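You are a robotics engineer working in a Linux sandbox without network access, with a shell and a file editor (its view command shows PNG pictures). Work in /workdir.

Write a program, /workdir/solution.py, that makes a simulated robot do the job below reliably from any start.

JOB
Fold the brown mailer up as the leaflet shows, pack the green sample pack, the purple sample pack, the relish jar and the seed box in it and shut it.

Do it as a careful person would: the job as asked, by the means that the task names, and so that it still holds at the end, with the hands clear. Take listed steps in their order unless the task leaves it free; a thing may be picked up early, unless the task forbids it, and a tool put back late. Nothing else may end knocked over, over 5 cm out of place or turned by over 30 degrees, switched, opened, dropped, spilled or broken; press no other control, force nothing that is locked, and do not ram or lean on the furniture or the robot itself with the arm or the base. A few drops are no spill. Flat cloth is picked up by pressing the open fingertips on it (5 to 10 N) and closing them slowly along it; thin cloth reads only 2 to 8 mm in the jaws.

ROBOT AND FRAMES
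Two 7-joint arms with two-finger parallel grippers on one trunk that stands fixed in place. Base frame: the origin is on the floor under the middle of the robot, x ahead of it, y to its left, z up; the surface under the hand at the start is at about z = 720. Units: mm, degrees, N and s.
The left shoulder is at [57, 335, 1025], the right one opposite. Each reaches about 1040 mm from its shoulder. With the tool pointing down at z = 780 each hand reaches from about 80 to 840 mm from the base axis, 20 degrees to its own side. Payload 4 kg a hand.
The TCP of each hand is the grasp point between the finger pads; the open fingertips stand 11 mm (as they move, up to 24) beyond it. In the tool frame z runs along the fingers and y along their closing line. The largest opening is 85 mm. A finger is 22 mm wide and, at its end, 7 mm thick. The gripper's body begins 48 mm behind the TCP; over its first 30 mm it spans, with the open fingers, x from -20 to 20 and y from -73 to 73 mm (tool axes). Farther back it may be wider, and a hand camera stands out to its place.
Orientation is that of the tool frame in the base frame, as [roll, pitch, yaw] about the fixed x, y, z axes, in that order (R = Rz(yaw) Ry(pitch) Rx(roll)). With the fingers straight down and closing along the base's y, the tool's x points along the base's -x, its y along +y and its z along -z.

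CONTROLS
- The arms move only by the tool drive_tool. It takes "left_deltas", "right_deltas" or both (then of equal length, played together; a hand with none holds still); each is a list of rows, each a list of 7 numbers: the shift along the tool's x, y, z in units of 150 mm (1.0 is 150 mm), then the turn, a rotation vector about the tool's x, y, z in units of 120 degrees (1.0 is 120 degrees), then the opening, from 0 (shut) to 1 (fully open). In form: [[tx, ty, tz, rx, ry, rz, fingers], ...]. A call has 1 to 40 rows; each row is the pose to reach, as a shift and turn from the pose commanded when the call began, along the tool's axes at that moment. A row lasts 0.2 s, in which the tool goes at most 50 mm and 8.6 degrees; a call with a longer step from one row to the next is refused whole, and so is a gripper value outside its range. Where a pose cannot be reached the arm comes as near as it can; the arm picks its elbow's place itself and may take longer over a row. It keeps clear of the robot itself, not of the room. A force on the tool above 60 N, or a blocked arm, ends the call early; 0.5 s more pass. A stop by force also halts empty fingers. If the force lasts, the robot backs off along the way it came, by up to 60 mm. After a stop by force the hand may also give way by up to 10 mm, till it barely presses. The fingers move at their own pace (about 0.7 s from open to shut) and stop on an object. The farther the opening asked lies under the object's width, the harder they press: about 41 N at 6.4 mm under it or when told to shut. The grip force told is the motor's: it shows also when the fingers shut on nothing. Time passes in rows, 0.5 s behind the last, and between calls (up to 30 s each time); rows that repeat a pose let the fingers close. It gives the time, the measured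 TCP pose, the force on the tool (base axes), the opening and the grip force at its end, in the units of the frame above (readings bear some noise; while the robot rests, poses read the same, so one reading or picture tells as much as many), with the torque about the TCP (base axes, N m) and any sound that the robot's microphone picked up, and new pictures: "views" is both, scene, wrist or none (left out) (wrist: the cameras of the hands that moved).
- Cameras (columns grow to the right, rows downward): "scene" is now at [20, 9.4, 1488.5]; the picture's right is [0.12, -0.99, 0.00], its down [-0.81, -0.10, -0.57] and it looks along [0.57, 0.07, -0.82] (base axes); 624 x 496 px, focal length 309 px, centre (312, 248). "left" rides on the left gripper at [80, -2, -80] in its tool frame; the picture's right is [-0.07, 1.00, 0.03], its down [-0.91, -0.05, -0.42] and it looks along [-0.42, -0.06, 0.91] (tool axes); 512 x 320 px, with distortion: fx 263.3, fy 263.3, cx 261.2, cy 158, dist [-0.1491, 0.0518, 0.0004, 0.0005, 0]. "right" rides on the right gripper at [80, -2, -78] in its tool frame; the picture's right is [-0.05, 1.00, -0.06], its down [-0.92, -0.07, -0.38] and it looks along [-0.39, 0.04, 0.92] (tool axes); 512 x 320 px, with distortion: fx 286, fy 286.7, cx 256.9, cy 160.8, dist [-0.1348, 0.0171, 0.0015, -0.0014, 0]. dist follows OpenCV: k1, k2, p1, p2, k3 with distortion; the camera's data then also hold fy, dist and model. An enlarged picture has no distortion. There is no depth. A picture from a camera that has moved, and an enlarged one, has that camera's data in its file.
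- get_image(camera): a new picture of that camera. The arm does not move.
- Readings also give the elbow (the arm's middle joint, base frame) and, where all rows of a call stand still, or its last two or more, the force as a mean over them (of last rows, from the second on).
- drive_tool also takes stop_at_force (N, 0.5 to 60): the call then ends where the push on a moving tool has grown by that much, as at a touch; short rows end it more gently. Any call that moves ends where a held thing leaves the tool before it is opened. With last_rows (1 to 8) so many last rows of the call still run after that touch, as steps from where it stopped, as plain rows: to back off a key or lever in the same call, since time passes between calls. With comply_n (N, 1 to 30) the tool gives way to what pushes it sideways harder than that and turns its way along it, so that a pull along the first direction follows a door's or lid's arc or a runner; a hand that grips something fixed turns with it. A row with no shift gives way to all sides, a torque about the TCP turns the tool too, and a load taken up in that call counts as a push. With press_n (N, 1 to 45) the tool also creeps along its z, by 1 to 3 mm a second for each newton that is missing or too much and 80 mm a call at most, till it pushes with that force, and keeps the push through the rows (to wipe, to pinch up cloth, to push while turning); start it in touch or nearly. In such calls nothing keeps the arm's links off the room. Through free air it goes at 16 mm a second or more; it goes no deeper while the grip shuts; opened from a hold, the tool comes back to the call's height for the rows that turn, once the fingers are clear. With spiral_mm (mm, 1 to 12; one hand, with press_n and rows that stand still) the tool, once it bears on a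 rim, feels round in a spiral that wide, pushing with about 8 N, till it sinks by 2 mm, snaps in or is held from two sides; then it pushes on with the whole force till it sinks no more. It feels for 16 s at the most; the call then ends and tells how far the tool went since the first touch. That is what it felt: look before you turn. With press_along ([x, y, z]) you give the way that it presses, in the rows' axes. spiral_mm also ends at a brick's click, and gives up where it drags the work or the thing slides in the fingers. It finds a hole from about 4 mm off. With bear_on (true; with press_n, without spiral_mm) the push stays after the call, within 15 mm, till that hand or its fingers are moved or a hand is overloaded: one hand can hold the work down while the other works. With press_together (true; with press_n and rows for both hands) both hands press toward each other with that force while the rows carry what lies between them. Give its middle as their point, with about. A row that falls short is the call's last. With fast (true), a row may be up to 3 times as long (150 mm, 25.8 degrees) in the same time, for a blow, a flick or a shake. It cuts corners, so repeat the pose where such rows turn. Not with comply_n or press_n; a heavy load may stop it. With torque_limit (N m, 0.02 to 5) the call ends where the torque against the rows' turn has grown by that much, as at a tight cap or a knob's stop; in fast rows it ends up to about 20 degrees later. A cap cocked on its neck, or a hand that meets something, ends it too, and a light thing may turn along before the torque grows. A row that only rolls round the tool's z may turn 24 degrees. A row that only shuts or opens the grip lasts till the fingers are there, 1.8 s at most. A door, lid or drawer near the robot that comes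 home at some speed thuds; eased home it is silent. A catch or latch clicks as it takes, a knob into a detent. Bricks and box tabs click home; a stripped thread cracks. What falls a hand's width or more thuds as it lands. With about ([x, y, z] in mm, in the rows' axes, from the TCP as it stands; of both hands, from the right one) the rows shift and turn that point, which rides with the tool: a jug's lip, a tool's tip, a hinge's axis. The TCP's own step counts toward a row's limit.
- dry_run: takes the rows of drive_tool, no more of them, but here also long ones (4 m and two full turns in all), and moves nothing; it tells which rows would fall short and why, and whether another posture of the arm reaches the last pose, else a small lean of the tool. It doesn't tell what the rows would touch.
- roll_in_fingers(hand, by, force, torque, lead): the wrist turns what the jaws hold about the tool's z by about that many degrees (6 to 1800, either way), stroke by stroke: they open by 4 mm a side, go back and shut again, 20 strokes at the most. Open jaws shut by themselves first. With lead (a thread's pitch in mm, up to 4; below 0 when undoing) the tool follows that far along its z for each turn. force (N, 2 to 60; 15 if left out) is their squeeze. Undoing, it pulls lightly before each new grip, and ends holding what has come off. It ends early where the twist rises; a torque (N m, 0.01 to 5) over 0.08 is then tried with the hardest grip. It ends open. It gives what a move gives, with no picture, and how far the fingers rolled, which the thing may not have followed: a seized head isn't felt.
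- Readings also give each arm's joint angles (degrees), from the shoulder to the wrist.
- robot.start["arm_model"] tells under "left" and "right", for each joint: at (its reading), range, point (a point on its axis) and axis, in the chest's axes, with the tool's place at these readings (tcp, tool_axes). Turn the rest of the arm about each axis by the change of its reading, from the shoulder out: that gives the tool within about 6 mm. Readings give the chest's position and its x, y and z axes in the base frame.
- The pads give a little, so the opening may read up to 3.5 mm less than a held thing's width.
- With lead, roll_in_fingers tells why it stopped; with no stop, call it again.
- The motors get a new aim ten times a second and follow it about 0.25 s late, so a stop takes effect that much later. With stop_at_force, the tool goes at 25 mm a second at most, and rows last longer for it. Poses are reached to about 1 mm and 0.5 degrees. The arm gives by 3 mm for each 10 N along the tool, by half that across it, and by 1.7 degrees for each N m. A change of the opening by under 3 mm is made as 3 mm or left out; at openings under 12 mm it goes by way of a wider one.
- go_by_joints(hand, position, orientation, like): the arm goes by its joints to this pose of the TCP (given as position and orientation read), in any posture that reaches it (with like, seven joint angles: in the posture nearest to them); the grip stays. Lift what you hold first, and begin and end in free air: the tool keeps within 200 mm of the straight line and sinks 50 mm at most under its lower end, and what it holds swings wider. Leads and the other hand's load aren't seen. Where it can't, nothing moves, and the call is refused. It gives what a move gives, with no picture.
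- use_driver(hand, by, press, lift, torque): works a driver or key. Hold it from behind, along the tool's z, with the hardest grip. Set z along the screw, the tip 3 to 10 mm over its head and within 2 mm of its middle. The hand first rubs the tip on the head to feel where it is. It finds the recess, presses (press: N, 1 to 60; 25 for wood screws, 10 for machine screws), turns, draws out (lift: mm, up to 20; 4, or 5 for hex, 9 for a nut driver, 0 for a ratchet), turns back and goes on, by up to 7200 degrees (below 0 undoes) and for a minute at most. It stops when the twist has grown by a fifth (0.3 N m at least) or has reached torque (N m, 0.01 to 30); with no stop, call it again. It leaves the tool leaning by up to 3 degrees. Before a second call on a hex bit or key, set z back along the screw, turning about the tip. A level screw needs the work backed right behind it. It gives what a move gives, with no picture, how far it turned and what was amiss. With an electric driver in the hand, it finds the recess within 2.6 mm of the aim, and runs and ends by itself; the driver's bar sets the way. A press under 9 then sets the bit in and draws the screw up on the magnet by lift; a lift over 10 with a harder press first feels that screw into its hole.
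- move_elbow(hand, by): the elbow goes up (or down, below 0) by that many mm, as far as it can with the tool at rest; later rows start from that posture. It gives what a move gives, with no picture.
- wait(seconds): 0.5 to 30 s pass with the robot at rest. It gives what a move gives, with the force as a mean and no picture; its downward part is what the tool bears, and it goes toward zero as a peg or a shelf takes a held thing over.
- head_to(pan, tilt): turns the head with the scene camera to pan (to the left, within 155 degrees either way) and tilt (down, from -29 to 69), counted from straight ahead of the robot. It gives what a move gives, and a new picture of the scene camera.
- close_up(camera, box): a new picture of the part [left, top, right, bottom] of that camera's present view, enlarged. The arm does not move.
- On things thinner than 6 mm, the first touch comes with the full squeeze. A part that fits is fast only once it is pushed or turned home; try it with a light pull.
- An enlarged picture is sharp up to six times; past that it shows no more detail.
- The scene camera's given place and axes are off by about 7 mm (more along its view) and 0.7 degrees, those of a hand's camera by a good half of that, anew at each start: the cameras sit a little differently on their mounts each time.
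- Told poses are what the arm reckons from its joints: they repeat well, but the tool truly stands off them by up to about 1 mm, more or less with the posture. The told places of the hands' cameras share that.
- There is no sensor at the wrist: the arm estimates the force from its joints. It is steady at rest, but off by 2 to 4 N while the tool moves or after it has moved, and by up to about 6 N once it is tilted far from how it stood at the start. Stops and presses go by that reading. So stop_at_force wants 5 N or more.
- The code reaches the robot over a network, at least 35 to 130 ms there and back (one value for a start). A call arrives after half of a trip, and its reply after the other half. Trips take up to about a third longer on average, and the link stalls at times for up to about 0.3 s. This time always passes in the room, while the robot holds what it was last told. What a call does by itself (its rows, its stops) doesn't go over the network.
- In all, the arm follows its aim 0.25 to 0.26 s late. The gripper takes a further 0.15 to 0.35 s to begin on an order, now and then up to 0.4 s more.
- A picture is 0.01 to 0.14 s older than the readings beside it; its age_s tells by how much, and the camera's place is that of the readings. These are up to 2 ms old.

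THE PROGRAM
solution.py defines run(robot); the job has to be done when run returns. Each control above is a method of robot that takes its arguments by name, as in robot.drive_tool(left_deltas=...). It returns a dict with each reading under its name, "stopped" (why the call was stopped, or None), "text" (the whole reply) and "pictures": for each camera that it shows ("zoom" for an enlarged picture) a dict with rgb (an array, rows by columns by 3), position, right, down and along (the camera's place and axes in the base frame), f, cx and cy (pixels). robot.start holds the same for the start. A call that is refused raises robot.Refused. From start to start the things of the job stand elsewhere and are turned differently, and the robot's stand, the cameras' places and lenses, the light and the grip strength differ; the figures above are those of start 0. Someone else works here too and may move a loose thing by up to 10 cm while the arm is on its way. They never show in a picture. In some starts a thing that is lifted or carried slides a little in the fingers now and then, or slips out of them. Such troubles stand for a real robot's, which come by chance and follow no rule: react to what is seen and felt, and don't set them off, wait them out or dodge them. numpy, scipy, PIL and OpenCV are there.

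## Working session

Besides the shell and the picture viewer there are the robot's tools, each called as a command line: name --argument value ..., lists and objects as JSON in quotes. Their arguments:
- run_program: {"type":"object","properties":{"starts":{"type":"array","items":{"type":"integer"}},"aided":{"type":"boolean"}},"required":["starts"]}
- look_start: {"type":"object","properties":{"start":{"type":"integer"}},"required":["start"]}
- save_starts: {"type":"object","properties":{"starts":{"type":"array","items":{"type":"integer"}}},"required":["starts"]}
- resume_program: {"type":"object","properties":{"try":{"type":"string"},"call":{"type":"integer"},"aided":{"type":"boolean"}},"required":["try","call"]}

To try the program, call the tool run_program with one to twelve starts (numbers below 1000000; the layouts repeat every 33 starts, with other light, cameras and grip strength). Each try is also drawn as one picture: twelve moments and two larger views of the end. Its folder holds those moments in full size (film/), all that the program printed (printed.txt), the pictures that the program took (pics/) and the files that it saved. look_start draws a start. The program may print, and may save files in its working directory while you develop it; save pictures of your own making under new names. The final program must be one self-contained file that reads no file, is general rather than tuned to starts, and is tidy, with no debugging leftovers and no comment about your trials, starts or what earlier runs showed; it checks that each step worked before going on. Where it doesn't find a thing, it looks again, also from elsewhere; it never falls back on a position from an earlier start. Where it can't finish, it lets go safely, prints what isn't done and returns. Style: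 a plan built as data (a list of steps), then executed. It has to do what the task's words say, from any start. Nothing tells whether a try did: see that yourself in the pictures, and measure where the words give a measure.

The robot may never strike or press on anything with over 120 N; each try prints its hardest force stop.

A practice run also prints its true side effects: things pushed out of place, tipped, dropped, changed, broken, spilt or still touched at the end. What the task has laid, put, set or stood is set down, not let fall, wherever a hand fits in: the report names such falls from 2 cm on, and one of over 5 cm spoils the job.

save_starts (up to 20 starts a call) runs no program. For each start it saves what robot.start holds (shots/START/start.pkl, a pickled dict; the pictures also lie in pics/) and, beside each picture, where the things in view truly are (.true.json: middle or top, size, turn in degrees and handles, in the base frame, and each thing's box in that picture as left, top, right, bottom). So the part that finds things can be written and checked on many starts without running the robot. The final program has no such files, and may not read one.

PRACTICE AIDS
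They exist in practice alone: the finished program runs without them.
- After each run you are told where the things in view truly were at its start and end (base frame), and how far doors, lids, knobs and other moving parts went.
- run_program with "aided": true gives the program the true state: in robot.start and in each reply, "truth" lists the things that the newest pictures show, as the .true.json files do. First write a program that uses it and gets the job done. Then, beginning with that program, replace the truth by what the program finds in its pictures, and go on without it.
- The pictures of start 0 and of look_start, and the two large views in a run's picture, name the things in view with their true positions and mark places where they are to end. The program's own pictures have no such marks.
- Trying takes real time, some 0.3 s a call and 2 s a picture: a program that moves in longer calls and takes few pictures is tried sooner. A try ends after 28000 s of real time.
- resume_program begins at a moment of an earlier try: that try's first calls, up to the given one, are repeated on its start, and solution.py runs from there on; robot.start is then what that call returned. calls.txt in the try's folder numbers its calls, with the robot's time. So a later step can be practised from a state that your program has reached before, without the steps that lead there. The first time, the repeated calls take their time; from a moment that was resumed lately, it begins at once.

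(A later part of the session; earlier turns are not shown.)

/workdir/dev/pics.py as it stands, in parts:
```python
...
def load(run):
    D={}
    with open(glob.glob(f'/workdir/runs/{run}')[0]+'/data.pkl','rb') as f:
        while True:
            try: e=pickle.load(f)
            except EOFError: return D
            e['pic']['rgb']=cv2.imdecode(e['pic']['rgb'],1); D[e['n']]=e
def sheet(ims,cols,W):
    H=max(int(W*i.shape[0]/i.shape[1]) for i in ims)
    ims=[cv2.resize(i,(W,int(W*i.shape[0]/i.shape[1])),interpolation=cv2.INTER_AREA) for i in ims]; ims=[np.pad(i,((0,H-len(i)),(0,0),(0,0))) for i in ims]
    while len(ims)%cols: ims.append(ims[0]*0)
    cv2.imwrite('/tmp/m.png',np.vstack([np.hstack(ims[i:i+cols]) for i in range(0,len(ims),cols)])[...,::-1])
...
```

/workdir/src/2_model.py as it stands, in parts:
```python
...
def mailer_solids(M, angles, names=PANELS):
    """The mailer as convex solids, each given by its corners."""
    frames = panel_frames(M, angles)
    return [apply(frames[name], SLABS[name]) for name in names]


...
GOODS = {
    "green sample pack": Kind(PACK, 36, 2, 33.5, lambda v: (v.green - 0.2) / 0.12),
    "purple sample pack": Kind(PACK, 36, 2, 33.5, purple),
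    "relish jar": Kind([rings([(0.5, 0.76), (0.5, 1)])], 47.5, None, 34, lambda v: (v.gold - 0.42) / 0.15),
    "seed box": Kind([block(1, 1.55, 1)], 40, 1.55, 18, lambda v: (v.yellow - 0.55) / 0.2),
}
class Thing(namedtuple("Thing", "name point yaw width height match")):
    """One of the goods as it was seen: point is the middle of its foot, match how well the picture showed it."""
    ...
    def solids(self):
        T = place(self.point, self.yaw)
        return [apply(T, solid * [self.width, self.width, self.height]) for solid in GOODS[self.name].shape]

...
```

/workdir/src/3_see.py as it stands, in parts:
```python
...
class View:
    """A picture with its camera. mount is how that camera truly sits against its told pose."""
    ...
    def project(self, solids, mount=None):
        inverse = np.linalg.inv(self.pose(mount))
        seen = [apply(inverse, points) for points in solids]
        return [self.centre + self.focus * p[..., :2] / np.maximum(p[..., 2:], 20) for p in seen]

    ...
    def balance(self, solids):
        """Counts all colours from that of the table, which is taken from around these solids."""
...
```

```bash
cd /workdir && cat s.sh b.sh dev/hooks.py && ls && ls -d */ && ./s.sh 043_start8 17 | tail -40
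```

```text
#!/bin/bash
# ./s.sh RUN STEP [grep] [from,to] [width]: compact log of one step
awk "/^STEP $2 /,/^STEP $(($2+1)) /" /workdir/runs/$1/log.txt | grep -E "${3:-.}" | sed -E 's/ +/ /g; s/ \[[0-9]+\]//; s/stopped in.*left the.*/LOST/; s/([a-z]{4})[a-z_]*:([0-9]+)/\1\2/; s/ o0.0\/[0-9]+//g; s/\.[0-9]?([] ])/\1/g; s/ (sam|rel|see)\[[^ ]*/&/g' | sed -n "${4:-1,60}p" | cut -c1-${5:-140}
#!/bin/bash
# ./b.sh [extra files]: development build;  ./b.sh final: the program alone
cd /workdir
if [ "$1" = final ]; then cat src/[1-7]_*.py > solution.py; else cat src/[1-7]_*.py dev/hooks.py "$@" > solution.py; fi
python3 -m py_compile solution.py


# ---- development hooks
import pickle, sys, time as _time, traceback
np.set_printoptions(precision=1, suppress=True, linewidth=200)
def out(*a):
    with open('log.txt', 'a') as f: _print(*a, file=f)
AB={'left':'L','right':'R','back':'b','front':'f','wall':'W','ear':'E','outer':'o','inner':'i','top':'t','lid':'lid','wing':'Wg','tuck':'tuck','flap':'','base':'B'}
def ab(n): return ''.join(AB[w] for w in n.split())
_seen={}; _J=[]; _truth={}; _n=[0,0]
def changes(truth):
    s=[]
    for t in truth or []:
        if t['name']=='brown mailer': k,v='M',f"{t['centre'][0]:.0f},{t['centre'][1]:.0f},{t['centre'][2]:.0f}y{t['yaw']:.0f}t{t['tilt']}"; _truth['M']=t
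        elif 'moves' in t and t['name'].startswith('brown'): k,v=ab(t['name'][13:]),f"{t['now']+0.01:.0f}".replace('-0','0'); _truth[k]=t['now']
        else: continue
        if _seen.get(k,'0')!=v: s.append(f'{k}={v}')
        _seen[k]=v
    for t in truth or []:
        if t['name'] in ('sample pack','relish jar','seed box'):
            v=f"{t['name'][:3]}{[int(c) for c in t['centre']]}y{t['yaw']:.0f}t{t['tilt']}".replace(' ','')
            if v not in _seen: s.append(v); _seen[v]=1
    return ' '.join(s)
_call=Rig.call
def call(self,control,**k):
    try: r=_call(self,control,**k); _n[1]+=1
    except Trouble as t: out('REFUSED',k.get('hand'),t); raise
    try: _log(self,control,k,r)
    except Exception: out('HOOK',traceback.format_exc()[-200:])
    return r
def _log(self,control,k,r):
    f=sys._getframe(2)
    while f.f_code.co_name in ('drive','travel','wait','set_jaws','view','view_around','reset_arm','<listcomp>','<dictcomp>'): f=f.f_back
    s=f"  #{_n[1]} [{self.reading['time']:.0f}] {f.f_code.co_name}:{f.f_lineno} "; job=_J[0]
    for h in HANDS:
        if h+'_deltas' in k and f.f_code.co_name!='go_home':
            s+=f"{h[0]}{within(job.M,self.tip(h))} F{np.round(self.reading[h+'_ft_force']@job.M[:3,:3]).astype(int)} o{self.opening(h)}/{self.squeeze(h):.0f} "
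    s=re.sub(r'(?<=\S) +',' ',s).replace('[ ','[')
    if control=='close_up':
        _n[0]+=1; p=dict(r['pictures']['zoom']); p['rgb']=cv2.imencode('.png',p['rgb'])[1]
        with open('data.pkl','ab') as fh: pickle.dump(dict(n=_n[0],call=_n[1],cam=k['camera'],pic=p,by=f.f_code.co_name,step=_seen.get('step'),truth=r.get('truth'),tr=dict(_truth),M=job.M,angles=dict(job.angles),mounts=job.mounts,locked=set(job.locked),things={n:tuple(t) for n,t in job.things.items()}),fh)
        s+=f"pic{_n[0]} "
    ex=[l[:160] for l in r['text'].split('\n') if l.startswith('heard') or 'out of reach' in l]+([r['stopped'][:90]] if r['stopped'] else [])
    c=changes(r.get('truth'))
    if f.f_code.co_name=='go_home' and control=='drive_tool': s+=' '.join(f"{h[0]}J{[int(a) for a in r[h+'_joint angles']]}".replace(' ','') for h in HANDS if h+'_deltas' in k)+' '
    if control!='go_by_joints' or c or ex: out(s+c,*ex)
Rig.call=call
_locate=Job.locate
def locate(self,panels=(),more_views=()):
    _locate(self,panels,more_views); m=_truth.get('M')
    e=np.r_[self.M[:2,3]-m['centre'][:2],wrap(yaw_of(self.M)-m['yaw'])] if m else np.r_[self.M[:2,3],yaw_of(self.M)]
    out(' LOC',e,f"edge{_seen['edge']:.2f}",*[f"{ab(n)}={self.angles[n]:.0f}"+(f"({_truth[ab(n)]:.0f})" if ab(n) in _truth else '') for n in panels])
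Job.locate=locate
_fm=fit_mailer
def fit_mailer(*a):
    r=_fm(*a); _seen['edge']=r[2]; return r
_ft=find_thing
def find_thing(view,name,*a):
    t=_ft(view,name,*a); T=[x for x in _J[0].rig.reading.get('truth') or [] if name.endswith(x['name'])]
    s=f" SEE {name[:4]} {view.camera[0]} {t.point[:2]} y{t.yaw:.0f} w{t.width:.1f} m{t.match:.2f}"
    if T:
        x=min(T,key=lambda x:math.dist(x['centre'][:2],t.point[:2])); s+=f" err{t.point[:2]-x['centre'][:2]} y{wrap(t.yaw-x['yaw'],180)*bool(GOODS[name].length):.0f} w{t.width-x['size'][0]:.1f}"
    if sys._getframe(1).f_code.co_name!='find_goods' or s not in _seen: out(s)
    _seen[s]=1
    return t
_pick=pick
def pick(job,thing,grasp):
    out(' PICK',thing.name[:4],*grasp); return _pick(job,thing,grasp)
_print=print
def print(*a): out('SAY',*a); _print(*a)
_carry=carry_out
def carry_out(job,step):
    if not _J: _J.append(job)
    _seen['step']=step.what
    out(f"STEP {PLAN.index(step)} #{_n[1]} [{job.rig.reading['time']:.0f}] {step.what}")
    with open('states.pkl','ab') as fh: pickle.dump((PLAN.index(step),_n[1],dict(M=job.M,angles=job.angles,mounts=job.mounts,locked=job.locked,work_spot=job.work_spot,near_spot=job.near_spot),{n:tuple(t) for n,t in job.things.items()},job.map and dict(room=job.map.room.clip(0,120).astype('u1'),clutter=job.map.clutter.astype('i2')),step.what),fh)
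    try: return _carry(job,step)
    except Exception: out('CRASH',traceback.format_exc()); raise
__pycache__
b.sh
dev
l.sh
p.sh
pics
runs
s.sh
shots
solution.py
src
start0
__pycache__/
dev/
pics/
runs/
shots/
src/
start0/
STEP 17 #258 roll the right inner wall in
 #259 fron884 l[-42 -61 25] F[0 -2 0] o25.9/0 
 #260 fron885 l[-42 -56 25] F[0 -3 0] o2.9/18 M=493,-61,716y-91t0 fW=90
 #261 fron888 l[-42 -56 25] F[-4 -7 16] o3.2/17 
 #262 seat1040 r[111 124 121] F[2 -2 -2] 
 #263 seat1041 r[111 44 122] F[1 2 0] M=493,-61,718y-92t2 RlidWg=12 fW=91
 #264 seat1042 r[195 84 121] F[2 -1 0] M=493,-61,716y-92t0 RlidWg=1 bW=91
 #265 crea1048 r[234 -8 44] F[1 0 -1] 
 #266 crea1049 r[101 -10 69] F[0 -2 -2] M=493,-55,718y-91t1 RWt=2 RiW=15 RoW=85 LiW=87
 #267 crea1050 r[87 -6 62] F[6 -2 23] M=494,-55,716y-91t0 RWt=67 RiW=21 fW=90 RoW=91 RfE=101 RbE=101
 #268 crea1051 RWt=69
 #269 crea1052 r[169 -8 85] F[2 0 -1] M=493,-56,716y-91t0 RiW=20 RWt=36 RlidWg=5 RoW=50
 #270 seat1040 r[111 125 121 ] F[2 -1 -1] bW=88 RfE=93
 #271 seat1041 r[113 47 123 ] F[3 4 1] M=487,-59,718y-95t2 RlidWg=1 fW=91 RbE=92
 #272 seat1042 r[194 84 122 ] F[2 0 0] M=493,-57,717y-92t1 RlidWg=4 bW=90
 #273 lead1068 r[150 -8 89] F[2 -1 0] o55.7/0 M=493,-57,716y-91t1 RoW=49
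 #274 lead1068 r[77 -8 49] F[0 -2 1] o52.8/0 M=493,-57,716y-91t0 RWt=60 RiW=38 RoW=83 fW=90
 #275 lead1068 r[88 -8 25] F[-1 -2 2] o37.8/1 M=493,-57,716y-92t0 RiW=66 RWt=90 RoW=89 RfE=89 RbE=89
 #276 lead1068 r[91 -7 26] F[-3 -3 1] o31.4/2 M=493,-58,716y-92t0 RiW=73
 #277 lead1068 r[94 -8 28] F[-3 -3 0] o25.9/6 M=493,-60,716y-92t0 RWt=81 RiW=87
 #278 lead1068 r[97 -7 29] F[-3 -1 0] o17.9/1 M=493,-59,716y-92t0 RWt=73 RiW=107 RoW=90 RfE=90 RbE=90 LOST
 #279 lead1068 r[97 -8 29] F[-1 -1 0] o17.6/1 M=492,-59,716y-92t0 RiW=106 LOST
 #280 lead1068 r[98 -8 29] F[-3 -1 1] o17.9/2 M=492,-60,716y-92t0 RWt=74
 #281 lead1068 r[99 -8 29] F[-5 -1 1] o17.3/5 M=492,-61,716y-92t0
 #282 lead1068 r[95 -8 29] F[1 -2 1] o17.9/0 M=492,-59,716y-92t0 RiW=105
 #283 pres1082 r[93 -8 29] F[-2 -2 1] o9.6/15 M=492,-60,716y-92t0 RWt=75
 #284 pres1085 r[93 -6 23] F[-1 -3 11] o9.6/9 RWt=80 RiW=100 heard: click, click
 #285 pres1086 r[93 -7 23] F[0 -2 1] o30.1/0 M=492,-59,716y-92t0 RiW=99
 #286 pres1087 r[95 -15 79] F[0 -1 1] o30.1/0 
 #287 pres1090 r[96 -8 72] F[1 -1 0] 
 #288 pres1093 r[94 -7 61] F[5 -8 38] M=493,-59,716y-92t0 RWt=89 RiW=91 RoW=91
 #289 pres1094 r[95 -8 70] F[0 -1 0] M=492,-59,716y-92t0 RWt=88 RoW=90
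 #290 pres1095 r[110 -25 111] F[1 -1 0] 
 #291 fron890 l[-42 -56 25] F[1 -2 0] o2.9/17 M=492,-56,722y-92t0
 #292 fron891 l[-42 -56 26 ] F[1 -2 -1] o25.9/0 M=492,-56,716y-92t0
 #293 fron892 l[-42 -106 130] F[0 -2 -2] o25.9/0 
 #294 go_home260 lJ[-63,22,-87,92,22,86,84] rJ[-62,18,-82,92,18,85,88] 
 #297 loca706 pic32 
 LOC [ 1 -0 0] edge0.92 RoW=91(90)
STEP 18 #297 pack the green sample pack
```

```bash
cd /workdir && cat dev/rolls.py && python3 dev/rolls.py '04[0-3]*'
```

```text
import re,glob,sys
for d in sorted(glob.glob('/workdir/runs/'+sys.argv[1])):
    st={}; o=[]
    for l in open(d+'/log.txt'):
        if l.startswith(' LOC'): continue
        st.update(re.findall(r' (\w+)=(-?[\d.]+)',l))
        m=re.search(r'(press_tabs|crease_wall_top):\d+ ([lr])\[.*?\] F\[ ?(-?\d+) +(-?\d+) +(-?\d+)\] o([\d.]+)/(\d+)',l)
        if m:
            s=m[2].upper(); a=f"{st.get(s+'Wt')}+{st.get(s+'iW')}"
            if m[1][0]=='c':
                if int(m[5])>8: o.append(f"\n {s} iron {a}")
            elif 5<float(m[6])<20 or int(m[5])>8 or 'click' in l: o.append(f"{a}"+(f"o{m[6]}" if 5<float(m[6])<20 else '')+f"F{m[3]},{m[5]}"+'*'*l.count('click'))
    print(d.split('/')[-1],*o)
040_start20
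040_start3
040_start68
041_start134 
 L iron 81+27 78+103o9.5F-3,0 79+101o9.5F-7,21 80+100F-2,1** 94+86F-5,34 
 R iron 87+20 80+100o9.5F2,2 80+100o9.5F5,27 94+86F2,36
041_start17 
 L iron 81+25 71+109o9.3F-2,-1 71+109o9.3F-6,23 94+87F-4,32** 
 R iron 86+24 78+102o9.6F3,0 78+102o9.6F7,23 94+86F5,34**
041_start23 
 L iron 84+24 77+103o9.6F-4,-1 80+100o9.6F-7,21** 94+86F-5,30 
 R iron 83+21 70+110o9.2F2,-1 81+99o9.2F5,18** 94+86F6,35
041_start26 
 L iron 82+24 70+110o9.2F1,0 81+100o9.6F-3,19** 94+87F-5,32 
 R iron 86+23 69+109o10.6F2,1 69+110o9.9F5,23 69+109F6,38 71+110o9.2F2,0 80+101o9.6F6,20** 94+86F6,38
041_start27 
 L iron 83+26 77+104o9.6F-3,3 79+101o9.6F-7,25 80+100F-1,1** 94+86F-7,31 
 R iron 27+31 38+130o14.4F-3,0 
 R iron 27+93 38+130o14.7F-4,0 
 R iron 27+93 39+130o14.4F-3,1 
 R iron 26+93 37+130o14.7F-2,-1
041_start3 
 L iron 81+27 70+110o9.7F-3,0 76+104o9.7F-7,21 94+87F-6,31** 
 R iron 81+23 69+108o10.8F4,2 69+109o10.8F5,18 94+86F2,36**
041_start68 
 L iron 53+20 69+109o10.5F1,1 69+110o10.0F-3,25 94+86F-5,31** 
 R iron 82+22 69+109o10.5F2,0 69+110o10.0F5,22 94+86F6,35**
041_start9Traceback (most recent call last):
  File "/workdir/dev/rolls.py", line 4, in <module>
    for l in open(d+'/log.txt'):
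             ~~~~^^^^^^^^^^^^^^
FileNotFoundError: [Errno 2] No such file or directory: '/workdir/runs/042_start2/log.txt'
```

```bash
cd /workdir && python3 dev/rolls.py '043*'; ls runs/043_start8; grep -E "RWt|RiW" runs/043_start8/log.txt | tail -5 | cut -c1-200; ./s.sh 043_start8 21 'SEE|PICK|SAY|pic'
```

```text
043_start1
043_start19 
 L iron 83+28 76+105o9.6F-1,2 75+105o9.6F-5,23 94+87F-4,32** 
 R iron 91+19 81+100o9.6F3,0 81+100o9.6F6,26 94+86F4,39
043_start24 
 L iron 83+29 71+109o9.4F-2,-1 81+100o9.8F-6,20** 94+87F-7,31 
 R iron 91+25 80+100o9.8F0,2** 80+100o9.8F3,25 94+86F6,36
043_start26 
 L iron 66+23 77+103o9.6F-2,0 80+100o9.6F-5,17** 94+86F-4,31 
 R iron 93+16 81+100o9.6F3,0 81+99o9.6F6,18 94+86F3,34
043_start27 
 L iron 86+19 79+101o9.6F-1,0 79+101o9.6F-5,20 94+87F-6,31** 
 R iron 98+22 80+101o9.6F2,0 80+101o9.6F7,26** 94+86F2,36
043_start4 
 L iron 63+23 76+105o9.6F0,0 80+101o9.6F-4,22** 94+87F-5,30 
 R iron 96+21 71+110o9.2F0,0 80+101o9.6F5,24** 94+86F4,36
043_start5 
 L iron 85+19 78+102o9.6F-2,0 78+102o9.6F-5,22 94+86F-5,32** 94+87o9.6F2,1 94+87o9.6F-3,22 94+86F-6,36 
 R iron 84+20 77+103o9.6F2,-1 78+102o9.6F6,23 94+86F4,33**
043_start6 
 L iron 85+23 77+104o9.5F-1,1 80+101o9.5F-5,21** 94+86F-4,31 
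 R iron 91+21 81+100o9.5F1,-1 81+100o9.5F4,21 94+86F3,35
043_start8 
 L iron 85+20 80+100o9.6F-1,-1** 80+100o9.6F-4,12 94+87F-4,31 
 R iron 67+21 75+105o9.6F-2,1 80+100o9.6F-1,11** 89+91F5,38
043_start9 
 L iron 86+20 77+103o9.7F-1,1 80+101o9.7F-3,15** 94+87F-5,33 
 R iron 90+15 79+101o9.7F2,2 80+100o9.7F2,15** 94+86F3,34
calls.txt
data.pkl
film
film.png
log.txt
pics
printed.txt
solution.py
states.pkl
  #283 [570] press_tabs:1082 r[93.9 -8.7 29.7] F[-2 -2 1] o9.6/15 M=492,-60,716y-92t0 RWt=75
  #284 [572] press_tabs:1085 r[93.9 -6.9 23.3] F[-1 -3 11] o9.6/9 RWt=80 RiW=100 heard: click, click
  #285 [574] press_tabs:1086 r[93.1 -7.2 23.8] F[0 -2 1] o30.1/0 M=492,-59,716y-92t0 RiW=99
  #288 [578] press_tabs:1093 r[94.2 -7.9 61.3] F[5 -8 38] o0.0/12 M=493,-59,716y-92t0 RWt=89 RiW=91 RoW=91
  #289 [580] press_tabs:1094 r[95.4 -8.3 70.6] F[0 -1 0] o0.0/18 M=492,-59,716y-92t0 RWt=88 RoW=90
 #345 look729 pic45 
 SEE seed s [ 479 -384] y90 w36 m0.73 err[-0 0] y0 w-0.8
 PICK seed right 0 0 0 True
 #346 pick1297 r[317 -9 92] F[1 -2 1] o85.1/0 
 #347 pick1298 pic46 
 SEE seed r [ 485 -374] y50 w38 m0.41 err[ 5 10] y-40 w1.9
SAY Trying to pack the seed box: the seed box is no longer where it was
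 #353 loca706 pic47 
 #354 look729 pic48 
 SEE seed s [ 479 -384] y90 w36 m0.73 err[-0 0] y0 w-0.8
 #355 look729 pic49 
 SEE seed s [ 479 -384] y90 w36 m0.73 err[-0 0] y0 w-0.8
 PICK seed right 0 0 0 True
 #356 pick1297 r[317 -9 92] F[0 -2 0] o85.1/0 
 #357 pick1298 pic50 
 SEE seed r [ 486 -374] y49 w39 m0.42 err[ 6 10] y-41 w2.3
SAY Trying to pack the seed box: the seed box is no longer where it was
 #363 loca706 pic51 
 #364 look729 pic52 
 SEE seed s [ 479 -384] y90 w36 m0.73 err[-0 0] y0 w-0.8
 #365 look729 pic53 
 SEE seed s [ 479 -384] y90 w36 m0.73 err[-0 0] y0 w-0.8
 PICK seed right 0 0 0 True
 #366 pick1297 r[317 -9 92] F[0 -1 1] o85.1/0 
 #367 pick1298 pic54 
 SEE seed r [ 480 -385] y90 w36 m0.42 err[ 0 -0] y0 w-0.5
SAY Trying to pack the seed box: the seed box is no longer where it was
 #373 loca706 pic55 
 #374 look729 pic56 
 SEE seed s [ 479 -385 ] y90 w36 m0.73 err[-0 0 ] y0 w-0.8
 #375 look729 pic57 
 SEE seed s [ 479 -384] y90 w36 m0.73 err[-0 0] y0 w-0.8
 PICK seed right 0 0 0 True
 #376 pick1297 r[317 -9 92] F[0 -2 2] o85.1/0 
 #377 pick1298 pic58 
 SEE seed r [ 480 -385] y90 w36 m0.42 err[ 0 -0] y-0 w-0.3
 #378 pick1303 r[317 -8 53] F[1 -2 1] o75.2/0 
 #379 pick1304 r[317 -8 14] F[1 -1 1] o75.2/0 
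 #380 pick1307 r[317 -8 9] F[1 -1 1] o57.9/1 
 #381 pick1307 r[317 -8 9] F[1 -1 2] o57.6/8 
 #388 loca706 pic59 
 #389 look729 pic60 
 SEE seed s [467 -58] y-2 w38 m0.60 err[ 0 -0] y0 w1.6
```

```bash
cd /workdir && cat dev/pics.py dev/ev3.py && python3 dev/pics.py 043_start8 2 500 46 58 32 59
```

```text
"""python3 dev/pics.py RUN cols width n1 n2 ... -> /tmp/m.png"""
import sys,pickle,cv2,numpy as np,glob
def load(run):
    D={}
    with open(glob.glob(f'/workdir/runs/{run}')[0]+'/data.pkl','rb') as f:
        while True:
            try: e=pickle.load(f)
            except EOFError: return D
            e['pic']['rgb']=cv2.imdecode(e['pic']['rgb'],1); D[e['n']]=e
def sheet(ims,cols,W):
    H=max(int(W*i.shape[0]/i.shape[1]) for i in ims)
    ims=[cv2.resize(i,(W,int(W*i.shape[0]/i.shape[1])),interpolation=cv2.INTER_AREA) for i in ims]; ims=[np.pad(i,((0,H-len(i)),(0,0),(0,0))) for i in ims]
    while len(ims)%cols: ims.append(ims[0]*0)
    cv2.imwrite('/tmp/m.png',np.vstack([np.hstack(ims[i:i+cols]) for i in range(0,len(ims),cols)])[...,::-1])
if __name__=='__main__':
    D=load(sys.argv[1]); sheet([D[int(n)]['pic']['rgb'] for n in sys.argv[4:]],int(sys.argv[2]),int(sys.argv[3]))
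"""re-runs find_thing on all logged pictures of goods:  python3 dev/ev3.py RUNGLOB [min error to list]"""
import sys; sys.path.insert(0,'/workdir/dev')
from pics import *; from off import *
for run in sorted(glob.glob('/workdir/runs/'+sys.argv[1])):
    run=run.split('/')[-1]; D=load(run); done=set(); o=[]
    for n,e in D.items():
        if e['by'] not in ('lookouts','pick') or not e['things']: continue
        th={k:S.Thing(*t) for k,t in e['things'].items()}; name=[k for k in th if k in e['step']]
        if not name: continue
        name=name[0]; t=th[name]; key=(e['step'],e['by'],e['cam'],*np.round(t.point/10))
        if key in done or (e['by']=='lookouts' and e['cam']!='scene'): continue
        done.add(key); job=S.Job.__new__(S.Job); job.M,job.angles,job.things,job.locked=e['M'],e['angles'],th,e['locked']
        v=S.View(e['pic'],e['cam'],e['mounts'][e['cam']]).balance(job.mailer()+t.solids()); S.GOOD_MATCH=0
        f=job.look_for(name,v,t.point,(130,130) if e['by']=='lookouts' else (30,30))
        T=[x for x in e['truth'] or [] if name.endswith(x['name'])]
        if not f: o.append(f"{n}:{name[:4]} none"); continue
        s=f"{n}:{name[:4]}{e['cam'][0].upper()}{'*'*job.in_box(f.point)} {f.match:.2f}"
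        if T:
            x=min(T,key=lambda x:np.linalg.norm(x['centre'][:2]-f.point[:2])); d=S.within(S.place(x['centre'],x['yaw']),f.point)
            s+=f" {d[0]:.0f},{d[1]:.0f} y{S.wrap(f.yaw-x['yaw'],180)*(name!='relish jar'):.0f} w{f.width-x['size'][0]:.1f}"
        o.append(s)
    print(run,' | '.join(o).replace('-0,','0,').replace('-0 ','0 '))
```

View /tmp/m.png

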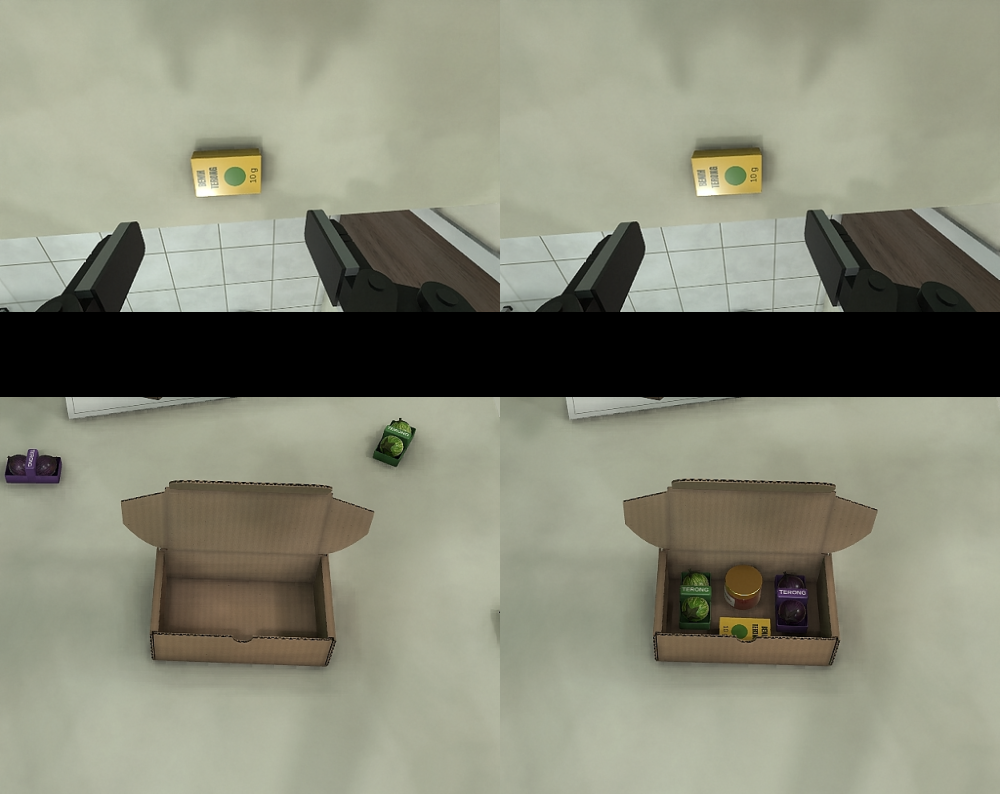

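```bash
cd /workdir && cat dev/off.py && ./b.sh final && cat > /tmp/e.py <<'EOF'
import sys; sys.path.insert(0,'/workdir/dev')
from pics import *; from off import *
ims=[]
for run,n in (('043_start8',46),('043_start8',45),('043_start8',60)):
    D=load(run); e=D[n]
    th={k:S.Thing(*t) for k,t in e['things'].items()}; t=th['seed box']
    v=S.View(e['pic'],e['cam'],e['mounts'][e['cam']]).balance(S.mailer_solids(e['M'],e['angles'])+t.solids())
    c=v.project([t.point[None]])[0][0].astype(int); sl=np.s_[c[1]-70:c[1]+70,c[0]-70:c[0]+70]
    g=lambda a: np.repeat((np.clip(a,-1,1)*127+128).astype('u1')[...,None],3,2)
    ims+=[e['pic']['rgb'][sl],g(S.GOODS['seed box'].colour(v))[sl],g(v.yellow)[sl],g(v.dark*2)[sl],g(v.green*2)[sl]]
sheet(ims,5,220)
EOF
python3 /tmp/e.py
```

```text
"""offline: find_goods, map, work spot, parking on the pictures of run 035"""
import sys,pickle,time,numpy as np,cv2
sys.path.insert(0,'/workdir')
import solution as S
np.set_printoptions(precision=1,suppress=True,linewidth=200)
def dec(p):
    p=dict(p)
    if p['rgb'].ndim<3: p['rgb']=cv2.imdecode(p['rgb'],1)
    return p
def draw(job,extra=[]):
    m=job.map; im=np.dstack([np.clip(m.room*3,0,255)]*3).astype(np.uint8); im=cv2.resize(im,None,fx=2,fy=2,interpolation=0)
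    def P(p): return np.round(m.cells(p)*2).astype(np.int32)
    for p in P(m.clutter): cv2.circle(im,tuple(map(int,p)),1,(0,0,255),-1)
    for M,c in ((job.M,(0,140,200)),(job.work_spot,(200,140,0))):
        for s in S.mailer_solids(M,S.FLAT): cv2.polylines(im,[cv2.convexHull(P(s))],1,c)
    for t in job.things.values(): cv2.polylines(im,[cv2.convexHull(P(t.bulk()))],1,(0,160,0),2)
    for a,b in extra: cv2.polylines(im,[cv2.convexHull(P(a.bulk()))],1,(200,0,200),1); cv2.line(im,tuple(map(int,P(a.point))),tuple(map(int,P(b.point))),(200,0,200))
    return im[::-1,::-1]
def plan(job):
    ex=[]
    for n in S.GOODS:
        t=job.things[n]; t0=time.time(); ar=S.obstacles(job,n); w=S.in_the_way(job,n); g=S.packing_grasp(job,t,ar)
        if w or not g:
            try:
                g,p=S.parking(job,t,ar); job.things[n]=p; ex.append((t,p))
                print('  park',n[:4],f'way{w:.0f}',t.point[:2],f'y{t.yaw:.0f}',tuple(g[:4]),f'strain{S.strain(g,t,ar):.0f}','->',p.point[:2],f'y{p.yaw:.0f} {time.time()-t0:.1f}s')
            except S.Trouble as e: print('  FAIL',e,t.point,f'{time.time()-t0:.1f}s')
    for n in S.GOODS:
        if not S.packing_grasp(job,job.things[n],S.obstacles(job,n)): print('  later no grasp',n)
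    return ex
if __name__=='__main__':
  ims=[]
  for s in sys.argv[1:]:
    D=pickle.load(open(f'/workdir/runs/035_start{s}/data.pkl','rb')); st=pickle.load(open(f'/workdir/shots/{s}/start.pkl','rb'))
    class R: start=st
    job=S.Job(R); V=lambda e,m=None: S.View(dec(e['pic']),e['cam'],job.mounts[e['cam']])
    T={}; 
    for e in D: T.setdefault(e['tag'],[]).append(e)
    job.M[2,3]=720; v=V(T['base'][0]).balance(job.mailer()); t0=time.time()
    m,p,y=S.search(v,v.card,lambda p,yaw:S.mailer_solids(S.place(p,yaw),job.angles),(600,0,720),(300,420),range(0,360,4),5.0)
    tm=[t for t in T['all'][0]['truth'] if t['name']=='brown mailer'][0]
    print(s,f'seek {m:.2f}',p[:2]-tm['centre'][:2],S.wrap(y-tm['yaw']),f'{time.time()-t0:.1f}s'); job.M=S.place(p,y); job.M[2,3]=T['cal0'][0]['table']; t0=time.time()
    job.mounts,job.M,oe=S.calibrate([V(e).balance(job.mailer()) for e in T['cal0']+T['cal1']+T['blank']],job.M)
    print('  cal',f'{oe:.2f}',job.M[:2,3]-tm['centre'][:2],f"{S.wrap(S.yaw_of(job.M)-tm['yaw']):.1f} {time.time()-t0:.1f}s")
    job.view_around=lambda *a: V(T['all'][0]); t0=time.time()
    S.find_goods(job); print('  spot',job.work_spot[:2,3],f'{time.time()-t0:.1f}s')
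    for n,t in job.things.items():
        x=min([x for x in T['all'][0]['truth'] if n.endswith(x['name'])],key=lambda x:np.linalg.norm(x['centre'][:2]-t.point[:2]))
        print('  ',n[:4],t.point[:2]-x['centre'][:2],f"y{S.wrap(t.yaw-x['yaw'],180):.0f} w{t.width-x['size'][0]:.1f} m{t.match:.2f}",end=';')
    print()
    ims.append(draw(job,plan(job)))
  while len(ims)%3: ims.append(ims[0]*0)
  cv2.imwrite('/tmp/m.png',np.vstack([np.hstack(ims[i:i+3]) for i in range(0,len(ims),3)]))
```

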